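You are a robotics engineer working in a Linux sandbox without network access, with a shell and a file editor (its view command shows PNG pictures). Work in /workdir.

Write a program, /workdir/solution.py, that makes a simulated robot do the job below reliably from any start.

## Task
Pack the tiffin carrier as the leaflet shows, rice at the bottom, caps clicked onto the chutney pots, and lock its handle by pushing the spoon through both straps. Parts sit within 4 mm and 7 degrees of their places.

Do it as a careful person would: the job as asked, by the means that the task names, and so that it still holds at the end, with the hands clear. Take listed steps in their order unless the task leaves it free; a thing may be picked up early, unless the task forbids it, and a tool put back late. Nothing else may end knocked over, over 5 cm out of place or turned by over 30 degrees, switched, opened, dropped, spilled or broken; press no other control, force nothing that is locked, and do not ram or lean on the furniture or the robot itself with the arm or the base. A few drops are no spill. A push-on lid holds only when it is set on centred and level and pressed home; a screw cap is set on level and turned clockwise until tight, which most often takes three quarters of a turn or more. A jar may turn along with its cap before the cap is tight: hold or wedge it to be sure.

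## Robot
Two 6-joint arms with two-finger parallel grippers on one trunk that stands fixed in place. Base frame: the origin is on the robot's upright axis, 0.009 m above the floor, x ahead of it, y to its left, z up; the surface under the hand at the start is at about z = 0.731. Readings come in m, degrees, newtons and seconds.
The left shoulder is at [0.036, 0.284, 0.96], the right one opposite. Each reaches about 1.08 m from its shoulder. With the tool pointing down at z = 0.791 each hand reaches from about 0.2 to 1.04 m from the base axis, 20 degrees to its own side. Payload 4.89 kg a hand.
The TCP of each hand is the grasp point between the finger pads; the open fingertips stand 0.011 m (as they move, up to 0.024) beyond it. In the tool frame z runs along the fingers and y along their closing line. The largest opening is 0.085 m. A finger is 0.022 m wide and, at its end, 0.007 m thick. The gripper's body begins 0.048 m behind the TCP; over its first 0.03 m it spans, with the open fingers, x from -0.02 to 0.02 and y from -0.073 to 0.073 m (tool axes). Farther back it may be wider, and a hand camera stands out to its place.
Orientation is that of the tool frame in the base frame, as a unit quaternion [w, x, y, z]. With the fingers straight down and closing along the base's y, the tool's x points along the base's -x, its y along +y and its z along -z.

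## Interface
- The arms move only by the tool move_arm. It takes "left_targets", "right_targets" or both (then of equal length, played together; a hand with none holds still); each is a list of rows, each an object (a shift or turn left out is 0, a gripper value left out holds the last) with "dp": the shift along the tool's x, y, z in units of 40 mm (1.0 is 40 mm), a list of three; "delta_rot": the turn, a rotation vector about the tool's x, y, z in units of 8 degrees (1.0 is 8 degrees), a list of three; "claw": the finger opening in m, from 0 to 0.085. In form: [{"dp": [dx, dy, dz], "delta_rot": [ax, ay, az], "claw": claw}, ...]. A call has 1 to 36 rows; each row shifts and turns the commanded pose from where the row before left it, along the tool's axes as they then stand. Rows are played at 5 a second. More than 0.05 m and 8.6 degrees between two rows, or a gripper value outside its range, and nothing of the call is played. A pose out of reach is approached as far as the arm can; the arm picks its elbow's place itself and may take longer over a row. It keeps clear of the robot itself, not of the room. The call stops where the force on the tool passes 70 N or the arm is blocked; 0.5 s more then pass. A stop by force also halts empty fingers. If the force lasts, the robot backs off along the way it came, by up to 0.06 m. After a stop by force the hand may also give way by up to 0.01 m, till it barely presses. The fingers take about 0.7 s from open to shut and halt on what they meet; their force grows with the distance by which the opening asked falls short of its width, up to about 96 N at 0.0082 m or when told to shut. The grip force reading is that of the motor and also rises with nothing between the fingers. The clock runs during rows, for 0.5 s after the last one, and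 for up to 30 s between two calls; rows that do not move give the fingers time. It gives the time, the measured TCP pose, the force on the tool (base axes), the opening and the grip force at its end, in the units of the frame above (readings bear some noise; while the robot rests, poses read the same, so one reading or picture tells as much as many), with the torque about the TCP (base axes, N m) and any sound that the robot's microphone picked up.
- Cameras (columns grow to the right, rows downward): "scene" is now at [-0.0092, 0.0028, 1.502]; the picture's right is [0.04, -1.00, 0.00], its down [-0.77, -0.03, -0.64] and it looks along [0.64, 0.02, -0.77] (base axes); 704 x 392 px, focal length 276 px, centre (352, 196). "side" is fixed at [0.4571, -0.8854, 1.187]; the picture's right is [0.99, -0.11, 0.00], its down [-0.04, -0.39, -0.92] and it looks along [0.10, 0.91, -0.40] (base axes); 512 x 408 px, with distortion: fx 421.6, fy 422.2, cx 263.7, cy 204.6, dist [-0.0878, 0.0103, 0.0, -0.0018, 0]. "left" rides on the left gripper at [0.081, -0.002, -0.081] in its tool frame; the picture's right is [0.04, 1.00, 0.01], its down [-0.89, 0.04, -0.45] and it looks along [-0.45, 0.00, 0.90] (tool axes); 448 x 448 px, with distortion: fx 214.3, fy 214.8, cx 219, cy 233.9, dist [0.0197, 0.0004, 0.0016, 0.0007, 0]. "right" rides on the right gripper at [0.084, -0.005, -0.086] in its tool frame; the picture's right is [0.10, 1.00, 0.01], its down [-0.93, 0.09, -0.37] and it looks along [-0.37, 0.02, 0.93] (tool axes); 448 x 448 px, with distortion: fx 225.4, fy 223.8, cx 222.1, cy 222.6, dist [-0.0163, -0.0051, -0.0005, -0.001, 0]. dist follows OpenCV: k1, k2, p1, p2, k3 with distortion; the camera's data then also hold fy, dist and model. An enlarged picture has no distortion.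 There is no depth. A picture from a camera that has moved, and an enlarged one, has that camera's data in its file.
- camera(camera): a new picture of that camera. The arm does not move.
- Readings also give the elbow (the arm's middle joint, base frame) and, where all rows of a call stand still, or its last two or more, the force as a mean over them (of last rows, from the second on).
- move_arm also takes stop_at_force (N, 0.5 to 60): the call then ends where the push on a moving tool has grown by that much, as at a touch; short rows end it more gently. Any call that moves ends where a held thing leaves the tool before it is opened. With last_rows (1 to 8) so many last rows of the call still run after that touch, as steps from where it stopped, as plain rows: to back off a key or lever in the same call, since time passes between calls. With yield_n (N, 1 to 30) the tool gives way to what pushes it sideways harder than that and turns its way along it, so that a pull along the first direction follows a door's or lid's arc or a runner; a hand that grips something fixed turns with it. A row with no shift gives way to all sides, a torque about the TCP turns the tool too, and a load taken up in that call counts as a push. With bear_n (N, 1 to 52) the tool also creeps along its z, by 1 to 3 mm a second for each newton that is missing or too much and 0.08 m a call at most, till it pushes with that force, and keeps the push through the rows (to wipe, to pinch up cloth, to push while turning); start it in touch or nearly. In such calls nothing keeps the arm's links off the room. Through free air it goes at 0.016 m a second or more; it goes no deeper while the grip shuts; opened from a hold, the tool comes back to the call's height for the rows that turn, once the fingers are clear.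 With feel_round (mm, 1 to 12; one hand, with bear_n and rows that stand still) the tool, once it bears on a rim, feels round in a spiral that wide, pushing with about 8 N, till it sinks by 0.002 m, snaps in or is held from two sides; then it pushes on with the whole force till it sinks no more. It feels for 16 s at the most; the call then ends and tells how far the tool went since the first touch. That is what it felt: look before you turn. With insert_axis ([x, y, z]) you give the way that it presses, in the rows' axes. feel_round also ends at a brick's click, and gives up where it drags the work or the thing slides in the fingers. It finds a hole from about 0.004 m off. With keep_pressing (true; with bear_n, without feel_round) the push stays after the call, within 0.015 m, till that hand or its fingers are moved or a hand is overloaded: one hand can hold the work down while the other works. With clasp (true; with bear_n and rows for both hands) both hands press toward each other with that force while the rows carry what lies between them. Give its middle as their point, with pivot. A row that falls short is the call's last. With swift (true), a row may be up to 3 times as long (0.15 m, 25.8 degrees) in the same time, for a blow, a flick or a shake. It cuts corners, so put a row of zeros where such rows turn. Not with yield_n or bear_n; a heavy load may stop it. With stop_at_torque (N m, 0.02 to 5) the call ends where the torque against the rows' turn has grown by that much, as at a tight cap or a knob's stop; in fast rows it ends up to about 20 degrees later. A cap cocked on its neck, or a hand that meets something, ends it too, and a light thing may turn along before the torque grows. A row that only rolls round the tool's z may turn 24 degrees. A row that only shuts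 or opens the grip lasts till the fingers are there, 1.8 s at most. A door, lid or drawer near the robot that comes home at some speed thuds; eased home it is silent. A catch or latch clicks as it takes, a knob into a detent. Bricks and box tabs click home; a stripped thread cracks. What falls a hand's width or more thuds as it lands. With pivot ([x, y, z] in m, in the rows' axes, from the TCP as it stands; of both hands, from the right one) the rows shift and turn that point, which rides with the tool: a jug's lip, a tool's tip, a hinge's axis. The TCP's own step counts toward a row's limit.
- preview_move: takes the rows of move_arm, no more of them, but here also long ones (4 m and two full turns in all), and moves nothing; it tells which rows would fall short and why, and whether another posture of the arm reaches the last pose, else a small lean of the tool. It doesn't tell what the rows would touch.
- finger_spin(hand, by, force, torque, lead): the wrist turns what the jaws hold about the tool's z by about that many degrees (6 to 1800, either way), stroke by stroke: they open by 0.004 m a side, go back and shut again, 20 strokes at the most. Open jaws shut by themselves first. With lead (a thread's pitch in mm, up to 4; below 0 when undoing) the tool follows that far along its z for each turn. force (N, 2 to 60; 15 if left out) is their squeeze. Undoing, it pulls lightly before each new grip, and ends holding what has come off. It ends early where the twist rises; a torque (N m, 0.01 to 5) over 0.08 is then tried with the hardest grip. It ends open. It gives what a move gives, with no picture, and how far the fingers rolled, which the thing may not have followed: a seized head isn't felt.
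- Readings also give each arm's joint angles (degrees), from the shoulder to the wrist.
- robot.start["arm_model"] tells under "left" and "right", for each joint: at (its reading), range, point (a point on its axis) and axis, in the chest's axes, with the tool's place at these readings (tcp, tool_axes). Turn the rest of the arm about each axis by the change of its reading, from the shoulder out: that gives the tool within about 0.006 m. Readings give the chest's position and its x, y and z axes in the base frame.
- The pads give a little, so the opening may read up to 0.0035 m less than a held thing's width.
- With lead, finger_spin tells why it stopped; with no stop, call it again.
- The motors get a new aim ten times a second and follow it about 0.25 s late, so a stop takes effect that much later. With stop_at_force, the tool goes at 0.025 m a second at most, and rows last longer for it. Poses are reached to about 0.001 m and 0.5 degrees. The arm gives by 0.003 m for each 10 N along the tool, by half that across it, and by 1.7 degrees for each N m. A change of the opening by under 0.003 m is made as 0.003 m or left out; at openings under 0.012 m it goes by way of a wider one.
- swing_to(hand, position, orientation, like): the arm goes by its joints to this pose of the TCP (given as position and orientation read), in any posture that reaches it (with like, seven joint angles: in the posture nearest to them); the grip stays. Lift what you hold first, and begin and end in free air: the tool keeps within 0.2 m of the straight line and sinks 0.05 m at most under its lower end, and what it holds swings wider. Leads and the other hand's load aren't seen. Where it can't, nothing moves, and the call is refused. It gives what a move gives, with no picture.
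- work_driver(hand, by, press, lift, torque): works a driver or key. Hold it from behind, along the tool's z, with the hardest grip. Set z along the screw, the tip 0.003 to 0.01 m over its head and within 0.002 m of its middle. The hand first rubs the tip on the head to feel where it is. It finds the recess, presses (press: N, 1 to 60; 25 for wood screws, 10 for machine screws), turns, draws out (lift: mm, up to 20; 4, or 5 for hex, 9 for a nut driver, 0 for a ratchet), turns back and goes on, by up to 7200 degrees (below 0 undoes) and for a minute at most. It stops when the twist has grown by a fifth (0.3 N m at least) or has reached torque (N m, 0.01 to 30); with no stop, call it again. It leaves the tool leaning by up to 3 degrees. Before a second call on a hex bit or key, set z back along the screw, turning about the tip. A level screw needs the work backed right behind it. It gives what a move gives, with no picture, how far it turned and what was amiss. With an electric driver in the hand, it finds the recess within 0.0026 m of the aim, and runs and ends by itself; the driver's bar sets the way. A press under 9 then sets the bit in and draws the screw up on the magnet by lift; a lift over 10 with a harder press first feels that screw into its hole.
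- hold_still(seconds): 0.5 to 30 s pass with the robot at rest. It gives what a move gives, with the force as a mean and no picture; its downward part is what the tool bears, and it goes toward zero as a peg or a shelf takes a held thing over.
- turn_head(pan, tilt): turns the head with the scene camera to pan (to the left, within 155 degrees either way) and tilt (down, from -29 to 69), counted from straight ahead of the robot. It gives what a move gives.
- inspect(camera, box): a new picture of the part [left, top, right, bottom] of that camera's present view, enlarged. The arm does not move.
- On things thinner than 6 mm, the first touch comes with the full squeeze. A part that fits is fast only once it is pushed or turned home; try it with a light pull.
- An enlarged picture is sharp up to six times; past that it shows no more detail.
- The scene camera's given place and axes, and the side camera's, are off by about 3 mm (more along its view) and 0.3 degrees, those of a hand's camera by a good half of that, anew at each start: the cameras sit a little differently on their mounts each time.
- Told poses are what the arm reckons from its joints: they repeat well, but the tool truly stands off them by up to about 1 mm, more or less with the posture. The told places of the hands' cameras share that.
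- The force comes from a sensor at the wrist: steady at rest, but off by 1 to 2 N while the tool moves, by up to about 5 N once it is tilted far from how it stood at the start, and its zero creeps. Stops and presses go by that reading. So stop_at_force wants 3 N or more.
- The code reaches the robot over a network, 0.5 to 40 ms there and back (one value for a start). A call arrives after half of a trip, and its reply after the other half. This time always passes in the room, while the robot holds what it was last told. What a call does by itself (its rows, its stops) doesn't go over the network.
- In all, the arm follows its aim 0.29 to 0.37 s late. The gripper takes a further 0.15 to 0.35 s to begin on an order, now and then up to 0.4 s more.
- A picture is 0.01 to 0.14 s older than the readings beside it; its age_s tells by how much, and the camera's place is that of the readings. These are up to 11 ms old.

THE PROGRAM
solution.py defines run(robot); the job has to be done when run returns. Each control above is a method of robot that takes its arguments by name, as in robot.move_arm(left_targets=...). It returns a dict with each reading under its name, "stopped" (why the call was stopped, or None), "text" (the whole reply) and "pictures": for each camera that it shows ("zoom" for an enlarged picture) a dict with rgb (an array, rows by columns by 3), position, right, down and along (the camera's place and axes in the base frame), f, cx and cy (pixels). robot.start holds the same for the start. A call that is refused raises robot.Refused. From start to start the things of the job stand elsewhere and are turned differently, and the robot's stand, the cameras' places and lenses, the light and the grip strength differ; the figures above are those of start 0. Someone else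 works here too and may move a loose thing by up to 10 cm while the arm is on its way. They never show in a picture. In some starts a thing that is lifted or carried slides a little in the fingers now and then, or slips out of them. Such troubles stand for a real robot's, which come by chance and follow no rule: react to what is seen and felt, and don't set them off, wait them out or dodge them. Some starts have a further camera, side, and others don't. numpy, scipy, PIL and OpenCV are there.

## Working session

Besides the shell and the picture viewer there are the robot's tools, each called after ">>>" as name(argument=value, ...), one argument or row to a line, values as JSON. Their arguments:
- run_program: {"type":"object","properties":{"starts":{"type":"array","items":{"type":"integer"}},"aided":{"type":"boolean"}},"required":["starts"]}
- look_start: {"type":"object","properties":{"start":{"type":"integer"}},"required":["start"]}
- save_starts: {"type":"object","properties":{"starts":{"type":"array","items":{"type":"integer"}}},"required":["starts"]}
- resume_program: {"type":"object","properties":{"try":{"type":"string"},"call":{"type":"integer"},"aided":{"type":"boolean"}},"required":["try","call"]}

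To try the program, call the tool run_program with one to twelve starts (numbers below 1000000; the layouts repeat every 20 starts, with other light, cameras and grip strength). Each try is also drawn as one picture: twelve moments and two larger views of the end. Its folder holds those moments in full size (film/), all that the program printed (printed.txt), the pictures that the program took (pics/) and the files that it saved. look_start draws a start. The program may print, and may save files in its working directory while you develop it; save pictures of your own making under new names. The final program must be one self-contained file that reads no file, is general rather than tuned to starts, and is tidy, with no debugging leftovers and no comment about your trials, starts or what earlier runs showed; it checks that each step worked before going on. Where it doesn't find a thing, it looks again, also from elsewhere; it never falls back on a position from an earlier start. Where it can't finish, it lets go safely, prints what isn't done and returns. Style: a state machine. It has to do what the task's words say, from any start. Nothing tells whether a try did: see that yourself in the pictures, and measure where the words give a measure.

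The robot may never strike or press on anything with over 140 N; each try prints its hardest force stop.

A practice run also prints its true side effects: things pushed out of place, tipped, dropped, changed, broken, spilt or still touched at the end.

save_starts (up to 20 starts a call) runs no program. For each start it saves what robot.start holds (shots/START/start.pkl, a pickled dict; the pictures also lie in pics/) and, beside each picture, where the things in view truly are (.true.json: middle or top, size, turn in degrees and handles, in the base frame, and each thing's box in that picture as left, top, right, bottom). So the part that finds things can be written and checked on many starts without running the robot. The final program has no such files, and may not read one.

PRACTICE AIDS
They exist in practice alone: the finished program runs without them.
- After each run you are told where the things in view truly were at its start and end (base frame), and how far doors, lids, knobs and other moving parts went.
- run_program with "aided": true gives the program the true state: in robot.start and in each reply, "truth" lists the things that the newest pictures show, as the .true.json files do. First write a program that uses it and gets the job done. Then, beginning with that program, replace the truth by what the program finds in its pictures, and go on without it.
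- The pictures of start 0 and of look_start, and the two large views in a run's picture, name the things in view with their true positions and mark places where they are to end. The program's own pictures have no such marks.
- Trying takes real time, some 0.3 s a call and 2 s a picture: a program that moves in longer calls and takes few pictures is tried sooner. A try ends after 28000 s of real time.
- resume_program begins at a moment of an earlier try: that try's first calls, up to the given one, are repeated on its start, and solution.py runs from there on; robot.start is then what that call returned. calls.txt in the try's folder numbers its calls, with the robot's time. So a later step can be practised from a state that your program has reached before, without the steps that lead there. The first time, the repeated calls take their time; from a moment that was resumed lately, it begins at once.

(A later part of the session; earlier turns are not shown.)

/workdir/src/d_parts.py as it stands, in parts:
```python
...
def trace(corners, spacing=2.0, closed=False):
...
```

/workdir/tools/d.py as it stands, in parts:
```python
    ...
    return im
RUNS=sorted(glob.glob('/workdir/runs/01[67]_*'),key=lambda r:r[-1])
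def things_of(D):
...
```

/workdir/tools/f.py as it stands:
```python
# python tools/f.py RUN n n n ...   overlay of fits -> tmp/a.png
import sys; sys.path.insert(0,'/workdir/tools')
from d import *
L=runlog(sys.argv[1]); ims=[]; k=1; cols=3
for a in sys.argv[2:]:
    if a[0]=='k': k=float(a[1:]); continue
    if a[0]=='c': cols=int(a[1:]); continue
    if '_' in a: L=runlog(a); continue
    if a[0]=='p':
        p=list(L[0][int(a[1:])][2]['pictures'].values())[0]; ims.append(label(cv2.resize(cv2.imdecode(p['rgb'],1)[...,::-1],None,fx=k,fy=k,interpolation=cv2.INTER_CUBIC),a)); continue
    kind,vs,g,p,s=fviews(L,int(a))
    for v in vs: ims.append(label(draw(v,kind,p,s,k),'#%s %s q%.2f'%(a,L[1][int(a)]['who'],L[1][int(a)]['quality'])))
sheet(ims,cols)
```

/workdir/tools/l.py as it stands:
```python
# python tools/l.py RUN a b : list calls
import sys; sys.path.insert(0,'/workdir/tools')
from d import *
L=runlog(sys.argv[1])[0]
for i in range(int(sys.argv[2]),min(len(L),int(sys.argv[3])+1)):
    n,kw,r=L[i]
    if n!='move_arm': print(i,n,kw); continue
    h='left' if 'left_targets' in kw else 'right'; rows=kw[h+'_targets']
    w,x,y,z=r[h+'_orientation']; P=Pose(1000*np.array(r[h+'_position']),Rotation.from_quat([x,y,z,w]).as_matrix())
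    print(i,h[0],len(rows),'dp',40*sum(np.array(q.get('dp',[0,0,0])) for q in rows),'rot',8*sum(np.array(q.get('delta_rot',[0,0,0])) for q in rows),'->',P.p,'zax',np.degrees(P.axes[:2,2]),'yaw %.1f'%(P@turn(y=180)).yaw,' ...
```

>>> run_program(
  starts=[0,1],
  aided=true,
)

```text
start 0: the program ran to its end; ended at 1229 s after 649 calls; force stops 0; side effects: none; picture: runs/019_start0/film.png
truly, at the start (base frame, m): lemon rice tin middle [0.543, 0.198, 0.765], turned 90.0 degrees; quartered tiffin tin middle [0.547, -0.185, 0.765], turned 28.0 degrees; green lined tiffin tin middle [0.72, 0.209, 0.765], turned 128.0 degrees; small idli middle [0.508, -0.338, 0.753], turned -135.0 degrees; small idli middle [0.495, 0.426, 0.742], turned -145.0 degrees; small idli middle [0.628, 0.367, 0.753], turned -174.0 degrees; small idli middle [0.798, 0.386, 0.742], turned 47.0 degrees; chutney pot middle [0.68, 0.393, 0.756], turned 78.0 degrees; laddu middle [0.62, 0.148, 0.758], turned 24.0 degrees; chutney pot middle [0.681, -0.281, 0.756], turned -163.0 degrees; laddu middle [0.646, -0.071, 0.758], turned -7.0 degrees; tiffin lid middle [0.711, -0.173, 0.751], turned -32.0 degrees; tiffin carrier handle middle [0.578, 0.012, 0.77], turned -68.0 degrees; long locking spoon middle [0.511, 0.021, 0.755], turned -88.0 degrees; blue pot cap middle [0.616, -0.292, 0.748], turned 21.0 degrees; blue pot cap middle [0.802, -0.325, 0.744], turned -16.0 degrees
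truly, at the end (base frame, m): lemon rice tin middle [0.719, 0.005, 0.774], turned 134.0 degrees; quartered tiffin tin middle [0.716, 0.006, 0.817], turned 134.0 degrees; green lined tiffin tin middle [0.713, 0.008, 0.859], turned 134.0 degrees; small idli middle [0.679, 0.002, 0.806], turned -126.0 degrees; small idli middle [0.715, 0.041, 0.806], turned -142.0 degrees; small idli middle [0.752, 0.003, 0.81], turned -50.0 degrees; small idli middle [0.715, -0.032, 0.81], turned -24.0 degrees; chutney pot middle [0.69, -0.015, 0.853], turned -180.0 degrees; laddu middle [0.739, -0.018, 0.858], turned -124.0 degrees; chutney pot middle [0.735, 0.03, 0.854], turned -132.0 degrees; laddu middle [0.684, 0.035, 0.853], turned -66.0 degrees; tiffin lid middle [0.711, 0.009, 0.888], turned 49.0 degrees; tiffin carrier handle middle [0.556, -0.202, 0.77], turned 92.0 degrees; long locking spoon middle [0.511, 0.021, 0.755], turned -88.0 degrees; blue pot cap middle [0.734, 0.03, 0.866], turned 52.0 degrees; blue pot cap middle [0.689, -0.014, 0.866], turned -33.0 degrees
idli 2: it has moved
idli 2: it doesn't sit right
idli 2: no hand can get at it
idli 3: the left arm did not get where it was sent
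idli 3: it isn't where it was last seen
idli 3: it doesn't sit right
handle: the straps isn't to be seen in its place
handle: the straps isn't to be seen in its place
handle: the straps isn't to be seen in its place
handle: it has slid in the fingers
handle: it was set aside for a better grip
handle: the straps isn't to be seen in its place
handle: it was set aside for a better grip
handle: the straps isn't to be seen in its place
Not done: handle, spoon
real 1023 s, cpu 60 s, calls 650

start 1: the program ran to its end; ended at 1183 s after 651 calls; force stops 0; side effects: tf spoon is still touched; picture: runs/019_start1/film.png
truly, at the start (base frame, m): lemon rice tin middle [0.649, 0.208, 0.783], turned -71.0 degrees; quartered tiffin tin middle [0.457, 0.22, 0.783], turned -168.0 degrees; green lined tiffin tin middle [0.485, -0.179, 0.783], turned 122.0 degrees; small idli middle [0.61, -0.339, 0.77], turned -23.0 degrees; small idli middle [0.507, 0.431, 0.758], turned -25.0 degrees; small idli middle [0.424, 0.428, 0.758], turned 84.0 degrees; small idli middle [0.656, 0.356, 0.77], turned -153.0 degrees; chutney pot middle [0.426, -0.288, 0.773], turned 44.0 degrees; laddu middle [0.459, 0.322, 0.775], turned 148.0 degrees; chutney pot middle [0.406, 0.328, 0.773], turned -51.0 degrees; laddu middle [0.55, -0.11, 0.775], turned 137.0 degrees; tiffin lid middle [0.648, -0.151, 0.768], turned -67.0 degrees; tiffin carrier handle middle [0.503, 0.027, 0.787], turned 101.0 degrees; long locking spoon middle [0.434, 0.004, 0.772], turned -87.0 degrees; blue pot cap middle [0.526, -0.343, 0.764], turned 69.0 degrees; blue pot cap middle [0.761, -0.3, 0.759], turned 166.0 degrees
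truly, at the end (base frame, m): lemon rice tin middle [0.611, 0.031, 0.815], turned -94.0 degrees; quartered tiffin tin middle [0.601, 0.052, 0.853], turned -94.0 degrees; green lined tiffin tin middle [0.589, 0.07, 0.893], turned 86.0 degrees; small idli middle [0.571, 0.024, 0.848], turned 5.0 degrees; small idli middle [0.581, 0.075, 0.827], turned 160.0 degrees; small idli middle [0.625, 0.027, 0.862], turned -72.0 degrees; small idli middle [0.629, 0.078, 0.839], turned 128.0 degrees; chutney pot middle [0.622, 0.071, 0.895], turned 115.0 degrees; laddu middle [0.591, 0.108, 0.871], turned 151.0 degrees; chutney pot middle [0.558, 0.068, 0.879], turned -19.0 degrees; laddu middle [0.586, 0.033, 0.905], turned -144.0 degrees; tiffin lid middle [0.583, 0.083, 0.919], turned -51.0 degrees; tiffin carrier handle middle [0.573, 0.097, 0.953], turned 87.0 degrees; long locking spoon middle [0.574, 0.026, 0.963], turned -89.0 degrees; blue pot cap middle [0.619, 0.076, 0.907], turned 64.0 degrees; blue pot cap middle [0.555, 0.073, 0.89], turned -109.0 degrees
idli 1: the left arm did not get where it was sent
idli 2: the right arm did not get where it was sent
spoon: it doesn't sit right
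spoon: the handle isn't to be seen in its place
spoon: the handle isn't to be seen in its place
spoon: the hand can't get it to its place
spoon: the hand can't get it to its place
spoon: the hand can't get it to its place
spoon: the hand can't get it to its place
spoon: the hand can't get it to its place
spoon: the hand can't get it to its place
Not done: spoon
real 988 s, cpu 53 s, calls 652
```

```bash
cd /workdir && cat > tools/t.py <<'E'
# python tools/t.py RUN [a b] : compact trace;  without range: troubles with context
import sys,glob,re
for r in sorted(glob.glob('/workdir/runs/'+sys.argv[1]+('*' if '_' not in sys.argv[1] else ''))):
    T=[re.sub(r' +',' ',l).replace("{'stop_at_force': 4}",'feel').replace('[ ','[').replace(' ]',']').replace(' yaw - ',' ').strip()[:230] for l in open(r+'/trace.txt')]
    print('==',r[14:])
    if len(sys.argv)>3:
        for l in T:
            if not l.split()[0].isdigit() or int(sys.argv[2])<=int(l.split()[0])<=int(sys.argv[3]): print(l)
    else:
        n=int(sys.argv[2]) if len(sys.argv)>2 else 2
        keep=set()
        for i,l in enumerate(T):
            if 'TROUBLE' in l or 'Traceback' in l or 'REFUSED' in l:
                keep|=set(range(i-n,i+1)); keep.add(max(j for j in range(i) if re.match(r'\d+ [A-Z]{3}',T[j])))
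        for i in sorted(keep): print(T[i])
E
python tools/t.py 019_start0 160 260
```

```text
== 019_start0
162 #29 take idli q 0.01 [507.6 -337.4 742.4] d [0. 0. 0.] yaw 0.0 tilt 0.0 | err [-41.4 -55.4 -0.1] tilt* 0
162 !! TROUBLE it has moved
162 RECOVER idli 2
164 LOOK idli 2 right
169 #30 look idli q 0.88 [495.4 426.9 732.] d [8.2 6.1 -10.9] yaw 0.0 tilt 0.0 | err [0.4 0.9 0.5] tilt* 0
169 PLAN idli 2
169 cost 1.11 [495.4 419.9 759.4] yaw -90 pitch 24.0 roll 0.0 way [0. 0. 45.] cpu 0.8
169 TAKE idli 2 left
172 #31 take idli q 0.98 [495.4 426.3 732.6] d [-0. -0.6 0.6] yaw 0.0 tilt 0.0 | err [0.4 0.3 1.1] tilt* 0
174 l feel [495.6 419.2 759.9] F [0.4, -0.4, 1.3] w 56.0 g 0.1
175 l claw 47.4 [495.6 419.2 759.9] F [0.3, -0.5, 1.1] w 48.1 g 0.3
176 l claw 43.8 [495.6 419.1 760.] F [0.4, -0.3, 1.5] w 44.7 g 3.3
178 #32 measure_load idli q 0.95 [495.3 426.1 776.7] d [0.1 -0.3 0.] yaw 0.2 tilt 0.1 | err [0.3 0.1 1.2] tilt* 0
179 AIM idli 2
183 #33 remeasure quartered tin q 0.66 [696.1 30.7 789.3] d [-0.6 0.7 -1.3] yaw 93.1 tilt 0.0 | err [0.1 -0.3 0.8] yaw 0.1 tilt* 0
183 #34 remeasure straps q 0.63 [697.4 30.7 741.9] d [1.3 0. 0.5] yaw 93.7 tilt 0.0
184 #35 measure_load idli q 0.96 [606.5 14.9 930.2] d [0.3 0.1 -0.] yaw -41.8 tilt 0.2 | err [0.6 -0.2 0.7] tilt* 0
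184 cost 0.94 [715.7 52.9 829.9] yaw -132 pitch 24.0 roll 0.0 way [-7. -7.8 49.] cpu 0.4
184 PLACE idli 2
189 l feel [715.3 53.2 829.8] F [-0.3, -0.3, 1.9] w 44.7 g 2.9
190 l claw 49.0 [715.3 53.2 829.8] F [0.1, -0.2, 1.7] w 49.3 g 0.1
192 CHECK idli 2
196 #36 remeasure quartered tin q 0.68 [696.8 31.1 788.1] d [-0.3 0.3 3.8] yaw 93.2 tilt 0.0 | err [0.8 0.1 -0.4] yaw 0.2 tilt* 0
196 #37 remeasure straps q 0.89 [696.9 31.1 741.6] d [0.2 0. -0.3] yaw 92.5 tilt 0.0
196 #38 check idli q 0.67 [718.9 60.9 789.8] d [-2.2 2.5 -2.7] yaw 48.2 tilt 0.0 | err [0.9 0.9 -3.7] tilt* 0
196 !! TROUBLE it doesn't sit right
196 RECOVER idli 2
196 LOOK idli 2 left
200 #39 look idli q 0.63 [717.5 59.8 789.1] d [-1.5 -1.1 -0.8] yaw 48.2 tilt 0.0 | err [-0.5 -0.2 -4.4] tilt* 0
200 PLAN idli 2
200 !! TROUBLE no hand can get at it
200 RECOVER idli 2
200 LOOK idli 2 left
204 #40 look idli q 0.72 [719.4 60.5 794.] d [1.9 0.8 5.] yaw 48.2 tilt 0.0 | err [1.4 0.5 0.5] tilt* 0
204 LOOK idli 3 left
208 #41 look pot q 0.82 [680.5 394.4 741.9] d [-0.8 0.2 -0.5] yaw 0.0 tilt 0.0 | err [0.5 1.4 -0.6] tilt* 0
208 #42 look idli q 0.86 [798.9 386.5 731.2] d [12.3 5.9 -11.7] yaw 0.0 tilt 0.0 | err [0.9 0.5 -0.3] tilt* 0
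208 PLAN idli 3
208 cost 1.44 [805.9 386.5 758.6] yaw 0 pitch 24.0 roll 0.0 way [0. 0. 45.] cpu 1.0
208 TAKE idli 3 left
211 #43 take idli q 0.98 [799.2 386.2 732.2] d [0.4 -0.3 1.] yaw 0.0 tilt 0.0 | err [1.2 0.2 0.7] tilt* 0
213 l feel [805.8 386. 759.1] F [1.2, 0.1, -1.3] w 56.3 g 0.1
214 l claw 47.4 [805.8 386. 759.1] F [1.0, 0.2, -1.4] w 47.3 g 0.0
215 l claw 43.8 [805.8 386. 759.2] F [1.1, 0.3, -1.3] w 44.7 g 1.6
216 l claw 47.3 [805.8 386. 759.2] F [1.1, 0.2, -1.3] w 47.6 g 0.1
217 l claw 43.4 [805.8 386. 759.3] F [1.4, 0.3, -0.9] w 44.4 g 3.8
218 l [805.7 387.3 802.9] F [1.2, 1.0, -2.0] w 43.5 g 0.3 stopped in row 6 (left hand): the held thing left the tool; the commanded pose is now the measured one
218 !! TROUBLE the left arm did not get where it was sent
218 RECOVER idli 3
219 l claw 49.0 [805.7 387.2 803.4] F [1.2, 0.5, -1.4] w 49.6 g 0.0
220 LOOK idli 3 left
225 #44 look idli q 0.87 [549.5 -282.1 742.7] d [0.4 0. -0.3] yaw 0.0 tilt 0.0 | err [0.5 -0.1 0.2] tilt* 0
225 !! TROUBLE it isn't where it was last seen
225 RECOVER idli 3
225 LOOK idli 3 right
229 #45 look cap q 0.86 [615.8 -292.3 742.9] d [-0.2 0.5 0.2] yaw 0.0 tilt 0.0 | err [-0.2 -0.3 0.4] tilt* 0
229 #46 look idli q 0.86 [548.9 -282.3 742.9] d [-0.5 -0.1 0.3] yaw 0.0 tilt 0.0 | err [-0.1 -0.3 0.4] tilt* 0
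229 PLAN idli 3
229 cost 1.31 [555.7 -284.1 770.3] yaw -15 pitch 24.0 roll 0.0 way [0. 0. 45.] cpu 0.9
229 TAKE idli 3 right
232 #47 take idli q 0.98 [549.5 -282.5 743.2] d [0.6 -0.3 0.3] yaw 0.0 tilt 0.0 | err [0.5 -0.5 0.7] tilt* 0
234 r feel [556.8 -284. 770.6] F [-0.7, -1.6, 0.5] w 56.3 g 0.1
235 r claw 47.4 [556.8 -284. 770.6] F [-0.7, -1.3, 0.6] w 47.6 g 0.3
236 r claw 43.8 [556.9 -284. 770.7] F [-0.3, -1.1, 1.0] w 44.4 g 3.5
238 #48 measure_load idli q 0.91 [548.2 -282.2 787.8] d [-0.7 0. 0.] yaw 0.1 tilt 0.3 | err [0.2 -0.2 1.3] tilt* 0
239 AIM idli 3
243 #49 remeasure quartered tin q 0.71 [695.9 30.3 788.4] d [0.1 0.3 0.3] yaw 93.3 tilt 0.0 | err [-0.1 -0.7 -0.1] yaw 0.3 tilt* 0
243 #50 remeasure straps q 0.81 [695.9 30.8 741.9] d [0. 0.4 0.3] yaw 92.9 tilt 0.0
244 #51 measure_load idli q 0.90 [713.1 -57.7 930.8] d [0. 0. -0.] yaw -26.9 tilt 0.3 | err [0.1 0.2 1.3] tilt* 0
244 cost 1.08 [674.4 49.6 829.1] yaw -42 pitch 24.0 roll 0.0 way [0. 0. 50.1] cpu 0.4
244 PLACE idli 3
249 r feel [674.1 49.6 829.7] F [-0.9, -1.5, 0.2] w 44.4 g 3.1
250 r claw 49.0 [674.1 49.6 829.7] F [-1.0, -1.6, 0.1] w 48.7 g 0.0
252 CHECK idli 3
256 #52 remeasure quartered tin q 0.75 [695.6 30.6 787.7] d [-0.3 0.2 4.3] yaw 93.3 tilt 0.0 | err [-0.4 -0.4 -0.8] yaw 0.3 tilt* 0
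256 #53 remeasure straps q 0.88 [695.6 30.8 741.2] d [-0.1 0.3 -0.7] yaw 92.9 tilt 0.0
256 #54 check idli q 0.76 [673.2 57.4 791.4] d [4.9 2.5 -0.8] yaw 136.8 tilt 20.6 | err [0.1 0.5 -2.8] tilt* 0
256 !! TROUBLE it doesn't sit right
256 RECOVER idli 3
256 LOOK idli 3 right
```

```bash
cd /workdir && python tools/t.py 019_start0 300 580 | grep -v "LOOK\|PLAN\|look \|AIM\|CHECK\|TAKE\|take " | cut -c1-150 | sed 's/ tilt\* 0$//; s/ tilt 0.0//' | tail -95
```

```text
396 r claw 46.4 [615.8 -292.4 766.5] F [0.8, -0.7, 1.4] w 48.7 g 17.8
398 #97 measure_load cap q 0.99 [616. -292.4 788.7] d [0.4 -0.2 0.2] yaw -0.2 tilt 0.7 | err [-0.1 -0.4 0.2]
403 #98 remeasure pot q 0.98 [727.4 33. 836.] d [-0.2 -0.1 1.6] yaw 93.0 | err [-0.6 0. 0.5]
404 #99 measure_load cap q 0.98 [803.4 -8.1 947.3] d [-0.4 0.3 -0.1] yaw 2.9 tilt 0.4 | err [0.5 -0.1 0.8] tilt* 1
404 cost 0.57 [727.4 32.9 880.] yaw 3 pitch 0.1 roll -0.0 way [0. 0. 30.1] cpu 0.2
404 PLACE cap 1
408 r feel [727.5 33.1 881.9] F [0.4, -1.3, 4.1] w 48.7 g 17.7
409 r claw 52.4 [727.8 33.2 879.7] F [0.3, -0.5, 0.8] w 52.8 g 0.1
415 #100 remeasure green tin q 0.80 [696.5 31. 830.7] d [0.4 0.1 -0.6] yaw 93.0 | err [-0.5 -0. -0.8] yaw 0.0
415 #101 remeasure straps q 0.92 [695.7 30.9 741.4] d [-0.9 -0. -0.4] yaw 93.0
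415 #102 check cap q 0.87 [727.9 33.4 859.5] d [0.5 0.3 2.8] yaw 93.0 | err [-0.1 0.4 2.]
415 PRESS cap 1
418 r {'stop_at_force': 3} [727.6 33.5 893.] F [0.3, -0.2, 1.8] w 11.9 g 0.3 TOUCH
419 r {'bear_n': 20} [728.2 33.8 891.3] F [-1.6, -1.1, 19.0] w 11.9 g 0.0 ['heard: snap']
425 cost 0.71 [806.8 -327.3 762.2] yaw 59 pitch 1.9 roll 18.7 way [0. 0. 45.] cpu 0.3
430 r feel [807.6 -327. 762.7] F [-0.4, -1.7, 0.7] w 59.7 g 0.1
431 r claw 50.2 [807.6 -327.1 762.7] F [-1.0, -1.6, 0.4] w 50.5 g 0.1
432 r claw 46.4 [807.7 -327.2 762.7] F [-0.9, -2.0, 0.5] w 48.7 g 13.1
434 #105 measure_load cap q 0.99 [799. -324.2 784.8] d [-0.6 -0.2 -0.1] yaw -1.4 tilt 19.0 | err [-0.4 -0. 1.] tilt* 19
439 #106 remeasure pot q 0.99 [665.3 29.6 836.3] d [-0.5 -0.2 0.4] yaw 92.9 | err [-0.7 0.6 0.8]
440 #107 measure_load cap q 0.95 [739.4 -11.3 945.6] d [0. -0.3 -0.] yaw -56.8 tilt 0.4 | err [0.4 -0.3 1.1] tilt* 1
440 cost 0.59 [666. 29.5 880.5] yaw 3 pitch 0.3 roll -0.0 way [0. 0. 30.1] cpu 0.2
440 PLACE cap 2
444 r feel [666.1 29.9 882.4] F [0.7, 0.1, 1.8] w 48.7 g 12.5 TOUCH
445 r claw 52.4 [666.1 29.9 882.3] F [0.3, 0.0, 1.3] w 52.8 g 0.1
451 #108 remeasure green tin q 0.80 [696.5 31. 830.8] d [-0. 0. 0.1] yaw 92.9 | err [-0.5 -0. -0.7] yaw -0.1
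451 #109 remeasure straps q 0.91 [695.6 30.9 741.3] d [-0.9 -0.1 -0.] yaw 92.9
451 #110 check cap q 0.92 [665.3 29.3 858.6] d [-0.1 -0.2 1.6] yaw 92.9 | err [-0.7 0.3 1.1]
451 PRESS cap 2
454 r {'stop_at_force': 3} [664.9 29.4 893.1] F [-0.5, -0.4, 2.2] w 11.6 g 0.1 TOUCH
455 r {'bear_n': 20} [665.8 29.5 892.4] F [-1.1, -0.4, 18.8] w 11.6 g 0.0
456 r {'bear_n': 35} [666. 29.9 891.] F [-3.6, -1.5, 35.7] w 11.6 g 0.6 ['heard: snap']
462 cost 1.79 [642.5 -72. 774.2] yaw 15 pitch -10.0 roll 0.0 way [0. 0. 45.] cpu 2.3
467 r feel [642.7 -71.6 774.4] F [-0.1, -0.6, 1.3] w 41.5 g 0.1
468 r claw 34.2 [642.8 -71.7 774.5] F [0.4, -0.4, 1.3] w 34.8 g 0.0
469 r claw 30.6 [642.8 -71.6 774.4] F [0.3, -0.7, 1.4] w 31.6 g 3.7
471 #115 measure_load laddu q 0.93 [646.2 -70.6 785.4] d [0.9 0.3 -1.6] yaw 0.6 tilt 0.3 | err [1.3 0.5 -0.6]
476 #116 remeasure green tin q 0.75 [697.1 31.2 831.4] d [0.1 0.1 -1.4] yaw 92.8 | err [0.1 0.2 -0.1] yaw -0.2
476 #117 remeasure straps q 0.82 [695.9 31.1 741.6] d [-1.2 -0.1 0.3] yaw 92.9
477 #118 measure_load laddu q 0.94 [654.2 -43.3 951.8] d [-0. -0.3 0.1] yaw -101.6 tilt 10.2 | err [0.3 -1.1 -1.4] tilt* 10
477 cost 1.33 [695. 71.4 872.7] yaw -87 pitch 0.0 roll 0.0 way [0. 0. 50.1] cpu 0.3
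477 PLACE laddu 1
482 r feel [694.8 71.3 872.9] F [0.3, -0.1, 0.9] w 31.6 g 3.7
483 r claw 34.6 [694.8 71.3 872.9] F [0.1, 0.2, 1.1] w 35.1 g 0.0
489 #119 remeasure green tin q 0.78 [696.8 31.3 830.5] d [-0.2 0.1 -0.9] yaw 92.9 | err [-0.2 0.3 -1.] yaw -0.1
489 #120 remeasure straps q 0.87 [695.8 31.1 741.1] d [-1. -0.2 -0.6] yaw 93.0
489 #121 check laddu q 0.80 [694.8 73.4 835.1] d [-0.1 3.4 0.1] yaw 92.9 | err [-0.2 0.4 -0.9]
494 cost 1.58 [620.8 148.2 774.6] yaw -60 pitch -0.0 roll 0.0 way [0. 0. 45.] cpu 2.2
499 l feel [620.4 148.2 774.4] F [0.9, 0.0, 0.0] w 41.5 g 0.0
500 l claw 34.2 [620.4 148.2 774.4] F [0.6, 0.2, 0.0] w 33.6 g 0.0
501 l claw 30.6 [620.4 148.2 774.5] F [1.0, 0.0, -0.2] w 31.6 g 3.5
503 #124 measure_load laddu q 0.98 [620.9 147.9 787.4] d [0.3 -0. 0.1] yaw -0.3 tilt 0.2 | err [0.9 -0.1 0.4]
508 #125 remeasure green tin q 0.80 [697.6 31.2 831.9] d [-0.2 -0.1 1.4] yaw 92.8 | err [0.6 0.2 0.4] yaw -0.2
508 #126 remeasure straps q 0.69 [697.5 31. 741.8] d [-0.1 -0.2 0.7] yaw 93.5
509 #127 measure_load laddu q 0.98 [739. 107.1 956.4] d [0.2 0.3 0.2] yaw 152.9 tilt 0.2 | err [1. 1. 0.4]
509 cost 1.34 [699.6 -8. 870.2] yaw 93 pitch -0.0 roll 0.0 way [0. 0. 50.1] cpu 0.4
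509 PLACE laddu 2
514 l feel [699.3 -7.9 871.3] F [0.7, 0.3, -0.1] w 31.6 g 3.3
515 l claw 34.6 [699.3 -7.9 871.3] F [0.6, 0.1, 0.3] w 33.9 g 0.0
521 #128 remeasure green tin q 0.80 [698. 31.6 831.1] d [0.3 0.4 -0.7] yaw 92.8 | err [1. 0.6 -0.4] yaw -0.2
521 #129 remeasure straps q 0.75 [697.9 31.6 741.4] d [-0.1 -0. -0.4] yaw 93.8
521 #130 check laddu q 0.84 [699.4 -8.8 835.2] d [-0.4 -1.7 -0.5] yaw 92.8 | err [0.4 0.2 -0.8]
526 cost 0.24 [710.7 -172.7 776.3] yaw 0 pitch -0.0 roll 0.0 way [0. 0. 45.] cpu 0.2
531 r feel [711.1 -172.9 777.] F [0.3, -0.2, 2.0] w 57.1 g 0.1
532 r claw 48.7 [711.1 -172.9 777.] F [0.4, -0.5, 1.8] w 49.3 g 0.0
533 r claw 42.9 [711.1 -172.9 777.1] F [-0.2, 0.0, 2.6] w 47.3 g 36.5
535 #133 measure_load lid q 0.89 [710.6 -172.8 787.4] d [-0. 0.2 0.1] yaw -0.2 tilt 0.7 | err [-0.3 0.2 1.4]
540 #134 remeasure green tin q 0.62 [697.1 31.3 831.5] d [0.2 0.3 -1.3] yaw 92.8 | err [0.1 0.3 0.] yaw -0.2
540 #135 remeasure straps q 0.51 [697.1 31.3 741.5] d [0. -0. 0.1] yaw 94.1
541 #136 measure_load lid q 0.87 [781.9 34.4 952.7] d [-0.1 0.1 -0.4] yaw 32.8 tilt 0.9 | err [-0.2 0.3 0.7] tilt* 1
541 cost 0.12 [697.5 31. 906.6] yaw 33 pitch 0.2 roll 0.0 way [0. 0. 49.9] cpu 0.2
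541 PLACE lid
545 r feel [698.1 31.3 909.4] F [0.0, -0.8, 1.6] w 47.3 g 36.8 TOUCH
546 r claw 57.4 [698.1 31.3 909.4] F [0.1, -0.7, 1.0] w 57.1 g 0.2
552 #137 check lid q 0.87 [697.7 31.3 875.1] d [0.6 0. 1.] yaw 92.8 | err [-0.3 0.3 1.1]
556 cost 0.31 [570.5 31.3 802.4] yaw 112 pitch 45.0 roll 0.0 way [0. 0. 45.] cpu 0.2
561 r feel [570.9 32.3 802.5] F [4.1, 2.6, 0.9] w 27.3 g 0.0
562 r claw 18.1 [570.9 32.3 802.5] F [4.3, 2.8, 0.9] w 18.0 g 0.1
563 r claw 7.8 [570.9 32.3 802.5] F [4.0, 2.7, 0.9] w 16.8 g 65.8
565 #141 measure_load handle q 0.85 [578.5 11.9 788.] d [-0.2 -0.4 -0.3] yaw 112.0 tilt 0.1 | err [-0.5 0.9 0.5] yaw -0.0
571 #142 remeasure straps q 0.04 [696.6 30.9 741.4] d [-0.5 -0.4 -0.1] yaw 94.3
571 !! TROUBLE the straps isn't to be seen in its place
571 cost 0.19 [698.5 10.2 949.8] yaw -86 pitch 44.9 roll -0.2 way [0. 0. 32.1] cpu 0.1
571 RECOVER handle
575 #143 remeasure straps q 0.05 [699.4 30.3 741.1] d [2.2 -1. -0.3] yaw 93.6
575 !! TROUBLE the straps isn't to be seen in its place
575 cost 0.12 [698.5 10.2 949.8] yaw -86 pitch 44.9 roll -0.2 way [0. 0. 32.1] cpu 0.1
575 RECOVER handle
579 #144 remeasure straps q 0.03 [696.5 31.7 741.6] d [-0.6 0.4 0.1] yaw 94.4
579 !! TROUBLE the straps isn't to be seen in its place
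579 cost 0.12 [698.5 10.2 949.8] yaw -86 pitch 44.9 roll -0.2 way [0. 0. 32.1] cpu 0.1
579 RECOVER handle
580 #145 measure_load handle q 0.67 [647.4 -14.5 927.8] d [-1.8 8.2 1.9] yaw -85.5 tilt 9.1 | err [-0.8 0.3 -1.] yaw 0.5 tilt* 14
580 cost 0.08 [555.3 -222.2 802.9] yaw -88 pitch 35.9 roll 0.7 way [0. 0. 45.] cpu 0.1
580 PLACE handle
```

```bash
cd /workdir && python tools/l.py 019_start0 564 580 | cut -c1-170; python tools/t.py 019_start1 535 640 | cut -c1-150 | grep -v "look " | sed 's/ tilt\* 0$//; s/ tilt 0.0//' | tail -60; python tools/f.py 019_start0 141 142 145 121 c3
```

```text
564 r 6 dp [ 32.3   0.9 -31.6] rot [-0.01  0.    0.01] -> [570.8  31.6 847.4] zax [ 15.21 -37.48] yaw 112.0 F [4.4, 2.0, 0.3] t 1056.7 
565 inspect {'camera': 'right', 'box': [82, 152, 354, 424]}
566 r 7 dp [ 96.8   1.7 -97.2] rot [0. 0. 0.] -> [569.5  31.3 984.8] zax [ 15.21 -37.48] yaw 112.0 F [4.7, 1.5, 0.8] t 1058.8 
567 r 36 dp [-97.7 -62.   19.8] rot [-51.26   0.13 203.21] -> [760.9 -36.7 988.5] zax [-3.2  40.17] yaw -86.2 F [-2.4, -2.3, 2.9] t 1066.7 
568 r 2 dp [0. 0. 0.] rot [0. 0. 0.] -> [760.9 -36.6 988.5] zax [-3.12 40.23] yaw -86.2 F [-1.9, -2.5, 2.9] t 1067.7 
569 inspect {'camera': 'right', 'box': [54, 126, 269, 342]}
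570 r 6 dp [  -1.4 -110.4    1.1] rot [0. 0. 0.] -> [650.5 -44.1 985.8] zax [-3.19 40.33] yaw -86.1 F [-1.4, -0.4, -0.1] t 1069.6 
571 inspect {'camera': 'right', 'box': [166, 136, 381, 352]}
572 r 6 dp [  1.4 110.4  -1.1] rot [0. 0. 0.] -> [761.2 -36.6 988.6] zax [-3.18 40.22] yaw -86.1 F [-2.3, -1.8, 4.3] t 1071.5 
573 inspect {'camera': 'right', 'box': [54, 126, 269, 342]}
574 r 6 dp [  -1.4 -110.4    1.1] rot [0. 0. 0.] -> [650.8 -44.3 985.5] zax [-3.19 40.33] yaw -86.1 F [-1.8, -0.3, -0.4] t 1073.3 
575 inspect {'camera': 'right', 'box': [165, 136, 381, 351]}
576 r 6 dp [  1.4 110.4  -1.1] rot [0. 0. 0.] -> [760.8 -36.  988.6] zax [-3.19 40.33] yaw -86.1 F [-1.9, -0.9, 2.5] t 1075.2 
577 inspect {'camera': 'right', 'box': [54, 127, 270, 343]}
578 r 6 dp [  -1.4 -110.4    1.1] rot [0. 0. 0.] -> [650.8 -43.8 985.3] zax [-3.19 40.33] yaw -86.1 F [-2.2, -0.7, 0.2] t 1077.0 
579 inspect {'camera': 'right', 'box': [165, 136, 382, 352]}
580 inspect {'camera': 'right', 'box': [83, 152, 354, 424]}
544 r feel [625.8 16.1 930.9] F [0.0, 0.1, 4.5] w 49.3 g 37.5
545 r claw 59.5 [625.7 16.1 930.9] F [0.3, 0.3, 1.0] w 59.8 g 0.0
547 CHECK lid
551 #133 check lid q 0.89 [626.1 16.4 897.6] d [-0.1 0.8 1.4] yaw 91.7 | err [-0.9 -0.6 1.1]
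551 LOOK handle right
556 PLAN handle
556 cost 0.30 [498.4 47.3 819.6] yaw 102 pitch 45.0 roll 0.0 way [0. 0. 45.] cpu 0.2
556 TAKE handle left
559 #136 take handle q 0.91 [502.1 27.8 759.7] d [-0.5 1.2 0.9] yaw 101.5 | err [-0.9 0.8 1.2] yaw 0.5
561 l feel [498.5 48.3 820.2] F [-0.3, 1.7, -1.6] w 27.6 g 0.1
562 l claw 18.9 [498.5 48.2 820.3] F [-0.3, 2.0, -2.0] w 18.5 g 0.0
563 l claw 8.6 [498.5 48.2 820.3] F [-0.6, 2.2, -2.0] w 17.5 g 53.1
565 #137 measure_load handle q 0.93 [502.6 26.9 803.6] d [-0.3 -0. 0.4] yaw 101.3 tilt 0.3 | err [-0.3 0.8 1.1] yaw 0.3
566 AIM handle
570 #138 remeasure straps q 0.69 [624.6 16.8 758.7] d [-1.2 1. 0.8] yaw 93.1
571 #139 measure_load handle q 0.83 [675. 69.9 949.7] d [-0.7 -0. 0.4] yaw 92.4 tilt 0.9 | err [-0.5 0.9 1.2] yaw 0.4
571 cost 0.12 [623.8 37.4 974.4] yaw 93 pitch 44.6 roll -0.8 way [0. 0. 31.5] cpu 0.1
571 PLACE handle
575 l feel [624.2 36.9 989.9] F [0.2, 2.2, -1.9] w 17.5 g 52.7 TOUCH
576 l feel [624.2 37.9 977.2] F [0.0, 2.0, -0.7] w 17.5 g 53.3 TOUCH
577 l claw 27.6 [624.2 37.9 977.2] F [-0.4, 2.1, -1.3] w 27.6 g 0.1
579 CHECK handle
583 #140 check handle q 0.61 [626.2 15.9 915.9] d [1.6 -0.9 0.2] yaw 92.8 | err [0.2 -0.1 0.4] yaw -0.2
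583 LOOK spoon left
588 PLAN spoon
588 cost 0.31 [437.1 -89.6 793.3] yaw -88 pitch 30.0 roll 0.0 way [0. 0. 45.] cpu 0.1
588 TAKE spoon right
591 #142 take spoon q 0.92 [433.5 2.7 770.9] d [0.2 -0.2 -0.5] yaw -87.5 | err [-0.5 -1.3 1.9] yaw -0.5
593 r feel [437.3 -90.1 792.9] F [-0.3, 0.1, 0.1] w 39.9 g 0.0
594 r claw 31.2 [437.2 -90.1 792.9] F [-0.6, 0.1, -0.1] w 30.8 g 0.1
595 r claw 0.9 [437.2 -90.1 792.8] F [-0.5, 0.2, 0.1] w 30.1 g 71.0
597 #143 measure_load spoon q 0.91 [433.8 2.8 816.4] d [0.1 0.4 0.2] yaw -88.0 tilt 0.2 | err [-0.2 -1.2 1.4] yaw -0.0
598 AIM spoon
602 #144 remeasure handle q 0.32 [626.6 16.3 920.5] d [-0. -3. -0.3] yaw 92.5 | err [0.6 0.3 5.] yaw -0.5
603 #145 measure_load spoon q 0.86 [573.1 31.9 993.9] d [0.2 0.2 -0.2] yaw -87.3 tilt 0.1 | err [0.1 -1.1 1.9] yaw -0.3
603 cost 0.13 [631.5 -94.4 946.9] yaw -87 pitch 30.0 roll -0.1 way [7.3 -167.3 0.] cpu 0.3
603 PLACE spoon
607 r feel [638.1 -253.5 947.2] F [-0.3, -1.2, -0.4] w 29.7 g 70.8 TOUCH
608 r feel [638.3 -253.4 947.4] F [-0.5, -1.2, -0.6] w 29.7 g 70.8 TOUCH
610 #146 measure_load spoon q 0.92 [633.6 -162.7 925.3] d [-0.6 0.6 -0.8] yaw -87.3 tilt 0.5 | err [-0.4 -0.6 1.3] yaw -0.3
611 r feel [638.2 -253.5 948.] F [-0.8, -0.7, -0.5] w 29.7 g 70.5 TOUCH
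612 r feel [638.4 -253.4 948.1] F [-0.8, -0.8, -0.2] w 29.7 g 70.8 TOUCH
614 #147 measure_load spoon q 0.90 [632.4 -162.5 923.6] d [-0. 0.4 -0.3] yaw -87.4 tilt 0.8 | err [-0.6 -0.4 1.6] yaw -0.4
615 r feel [637.2 -253.5 946.6] F [-0.1, -1.0, -0.5] w 29.7 g 71.0 TOUCH
616 r feel [637.3 -253.4 946.7] F [-0.9, -1.2, -0.4] w 29.7 g 70.4 TOUCH
618 #148 measure_load spoon q 0.92 [633.5 -162.2 922.6] d [0.3 0.1 0.4] yaw -87.4 tilt 0.6 | err [-0.5 -0.2 1.6] yaw -0.4
622 r feel [632. -94.5 945.6] F [0.0, -0.1, -0.8] w 29.7 g 70.3
623 r claw 39.9 [632. -94.5 945.6] F [-0.1, -0.3, -0.3] w 39.5 g 0.2
625 CHECK spoon
629 #149 check spoon q 0.76 [626.6 -0.9 919.3] d [-0.7 0.6 -5.6] yaw -87.3 | err [-0.4 -0.9 1.3] yaw -0.3
629 !! TROUBLE it doesn't sit right
629 RECOVER spoon
629 LOOK spoon right
633 PLAN spoon
633 cost 0.33 [631. -93. 941.6] yaw -87 pitch 30.0 roll 0.0 way [0. 0. 45.] cpu 0.1
633 TAKE spoon right
636 #151 take spoon q 0.46 [626.1 -0.9 919.7] d [-0.7 -0.2 0.] yaw -86.8 | err [-0.9 -0.9 1.7] yaw 0.2
638 r feel [631.2 -93.5 942.1] F [-0.1, 0.3, 0.6] w 39.5 g 0.0
639 r claw 31.2 [631.2 -93.5 942.1] F [0.0, 0.3, 0.5] w 31.5 g 0.1
640 r claw 0.9 [631.2 -93.5 942.1] F [-0.4, 0.3, 0.8] w 30.1 g 70.4
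```

View /workdir/tmp/a.png

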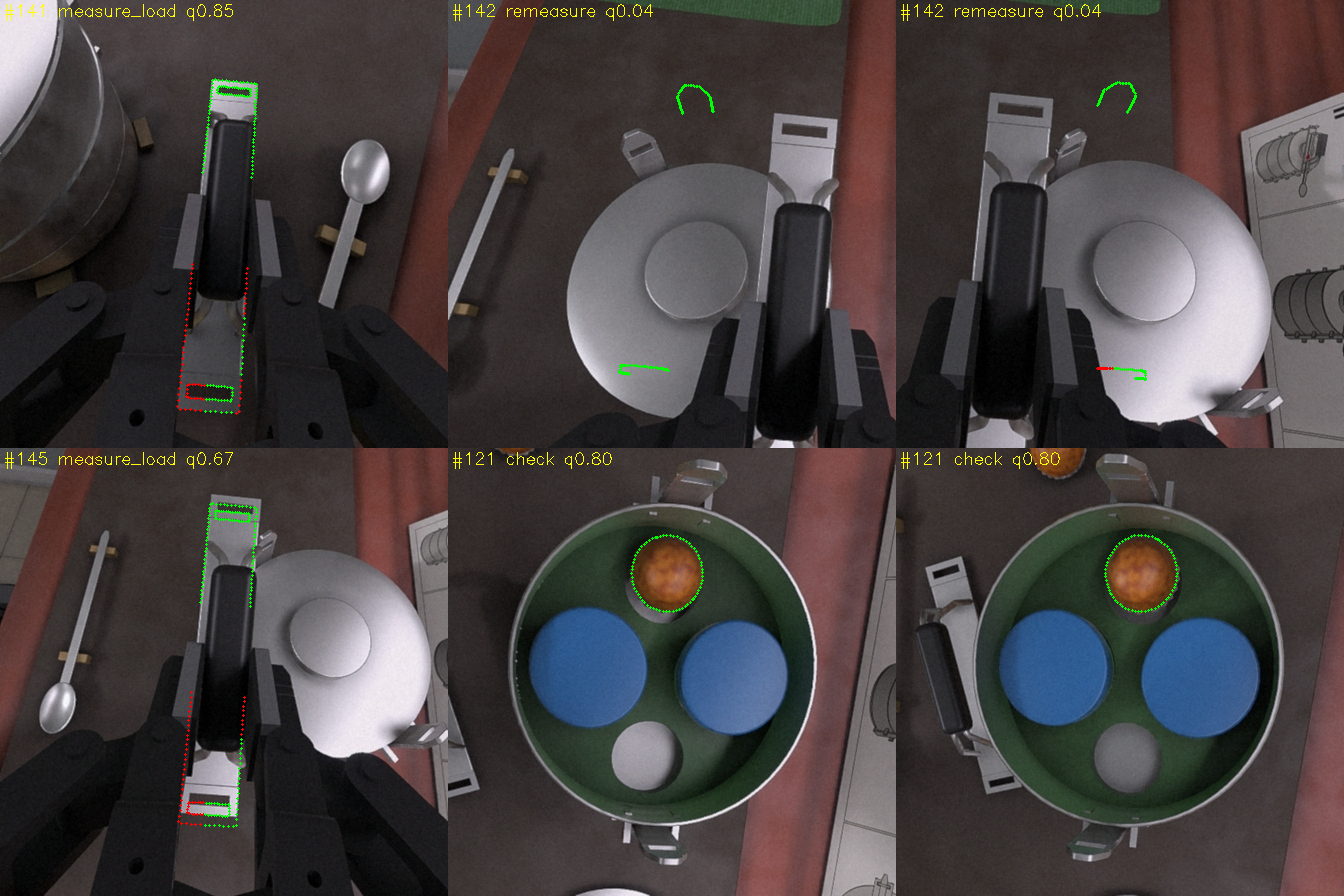

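```bash
cd /workdir && python tools/f.py 019_start1 138 144 149 019_start0 38 54 c4 k0.85; python tools/t.py 019_start1 4 | head -14 | cut -c1-150
```

```text
== 019_start1
134 l claw 45.0 [507.5 430.6 776.8] F [0.6, -0.2, 0.7] w 45.8 g 4.2
136 #21 measure_load idli q 0.98 [507.4 430.9 791.4] d [-0.1 0.2 -0.1] yaw 0.2 tilt 0.3 | err [-0.5 -0.1 0.4] tilt* 0
137 AIM idli 1
138 l [611.1 213.1 986.2] F [0.7, 0.0, -0.7] w 44.8 g 0.1 stopped in row 9 (left hand): the held thing left the tool; the commanded pose is now the me
138 !! TROUBLE the left arm did not get where it was sent
177 TAKE idli 2 right
183 r claw 49.4 [602. -339.6 785.9] F [-0.9, 0.5, 0.4] w 49.3 g 0.1
184 r claw 45.8 [602. -339.7 786.2] F [-0.7, 0.3, 1.4] w 45.5 g 7.6
186 #35 measure_load idli q 0.89 [610.2 -338.7 804.5] d [2. -0.1 -0.7] yaw -0.1 tilt 0.3 | err [0.2 -0.7 -0.5] tilt* 0
187 r [602.7 -338.4 982.] F [-0.6, 0.5, -0.4] w 44.1 g 0.1 stopped in row 8 (right hand): the held thing left the tool; the commanded pose is now the 
187 !! TROUBLE the right arm did not get where it was sent
622 r feel [632. -94.5 945.6] F [0.0, -0.1, -0.8] w 29.7 g 70.3
623 r claw 39.9 [632. -94.5 945.6] F [-0.1, -0.3, -0.3] w 39.5 g 0.2
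```

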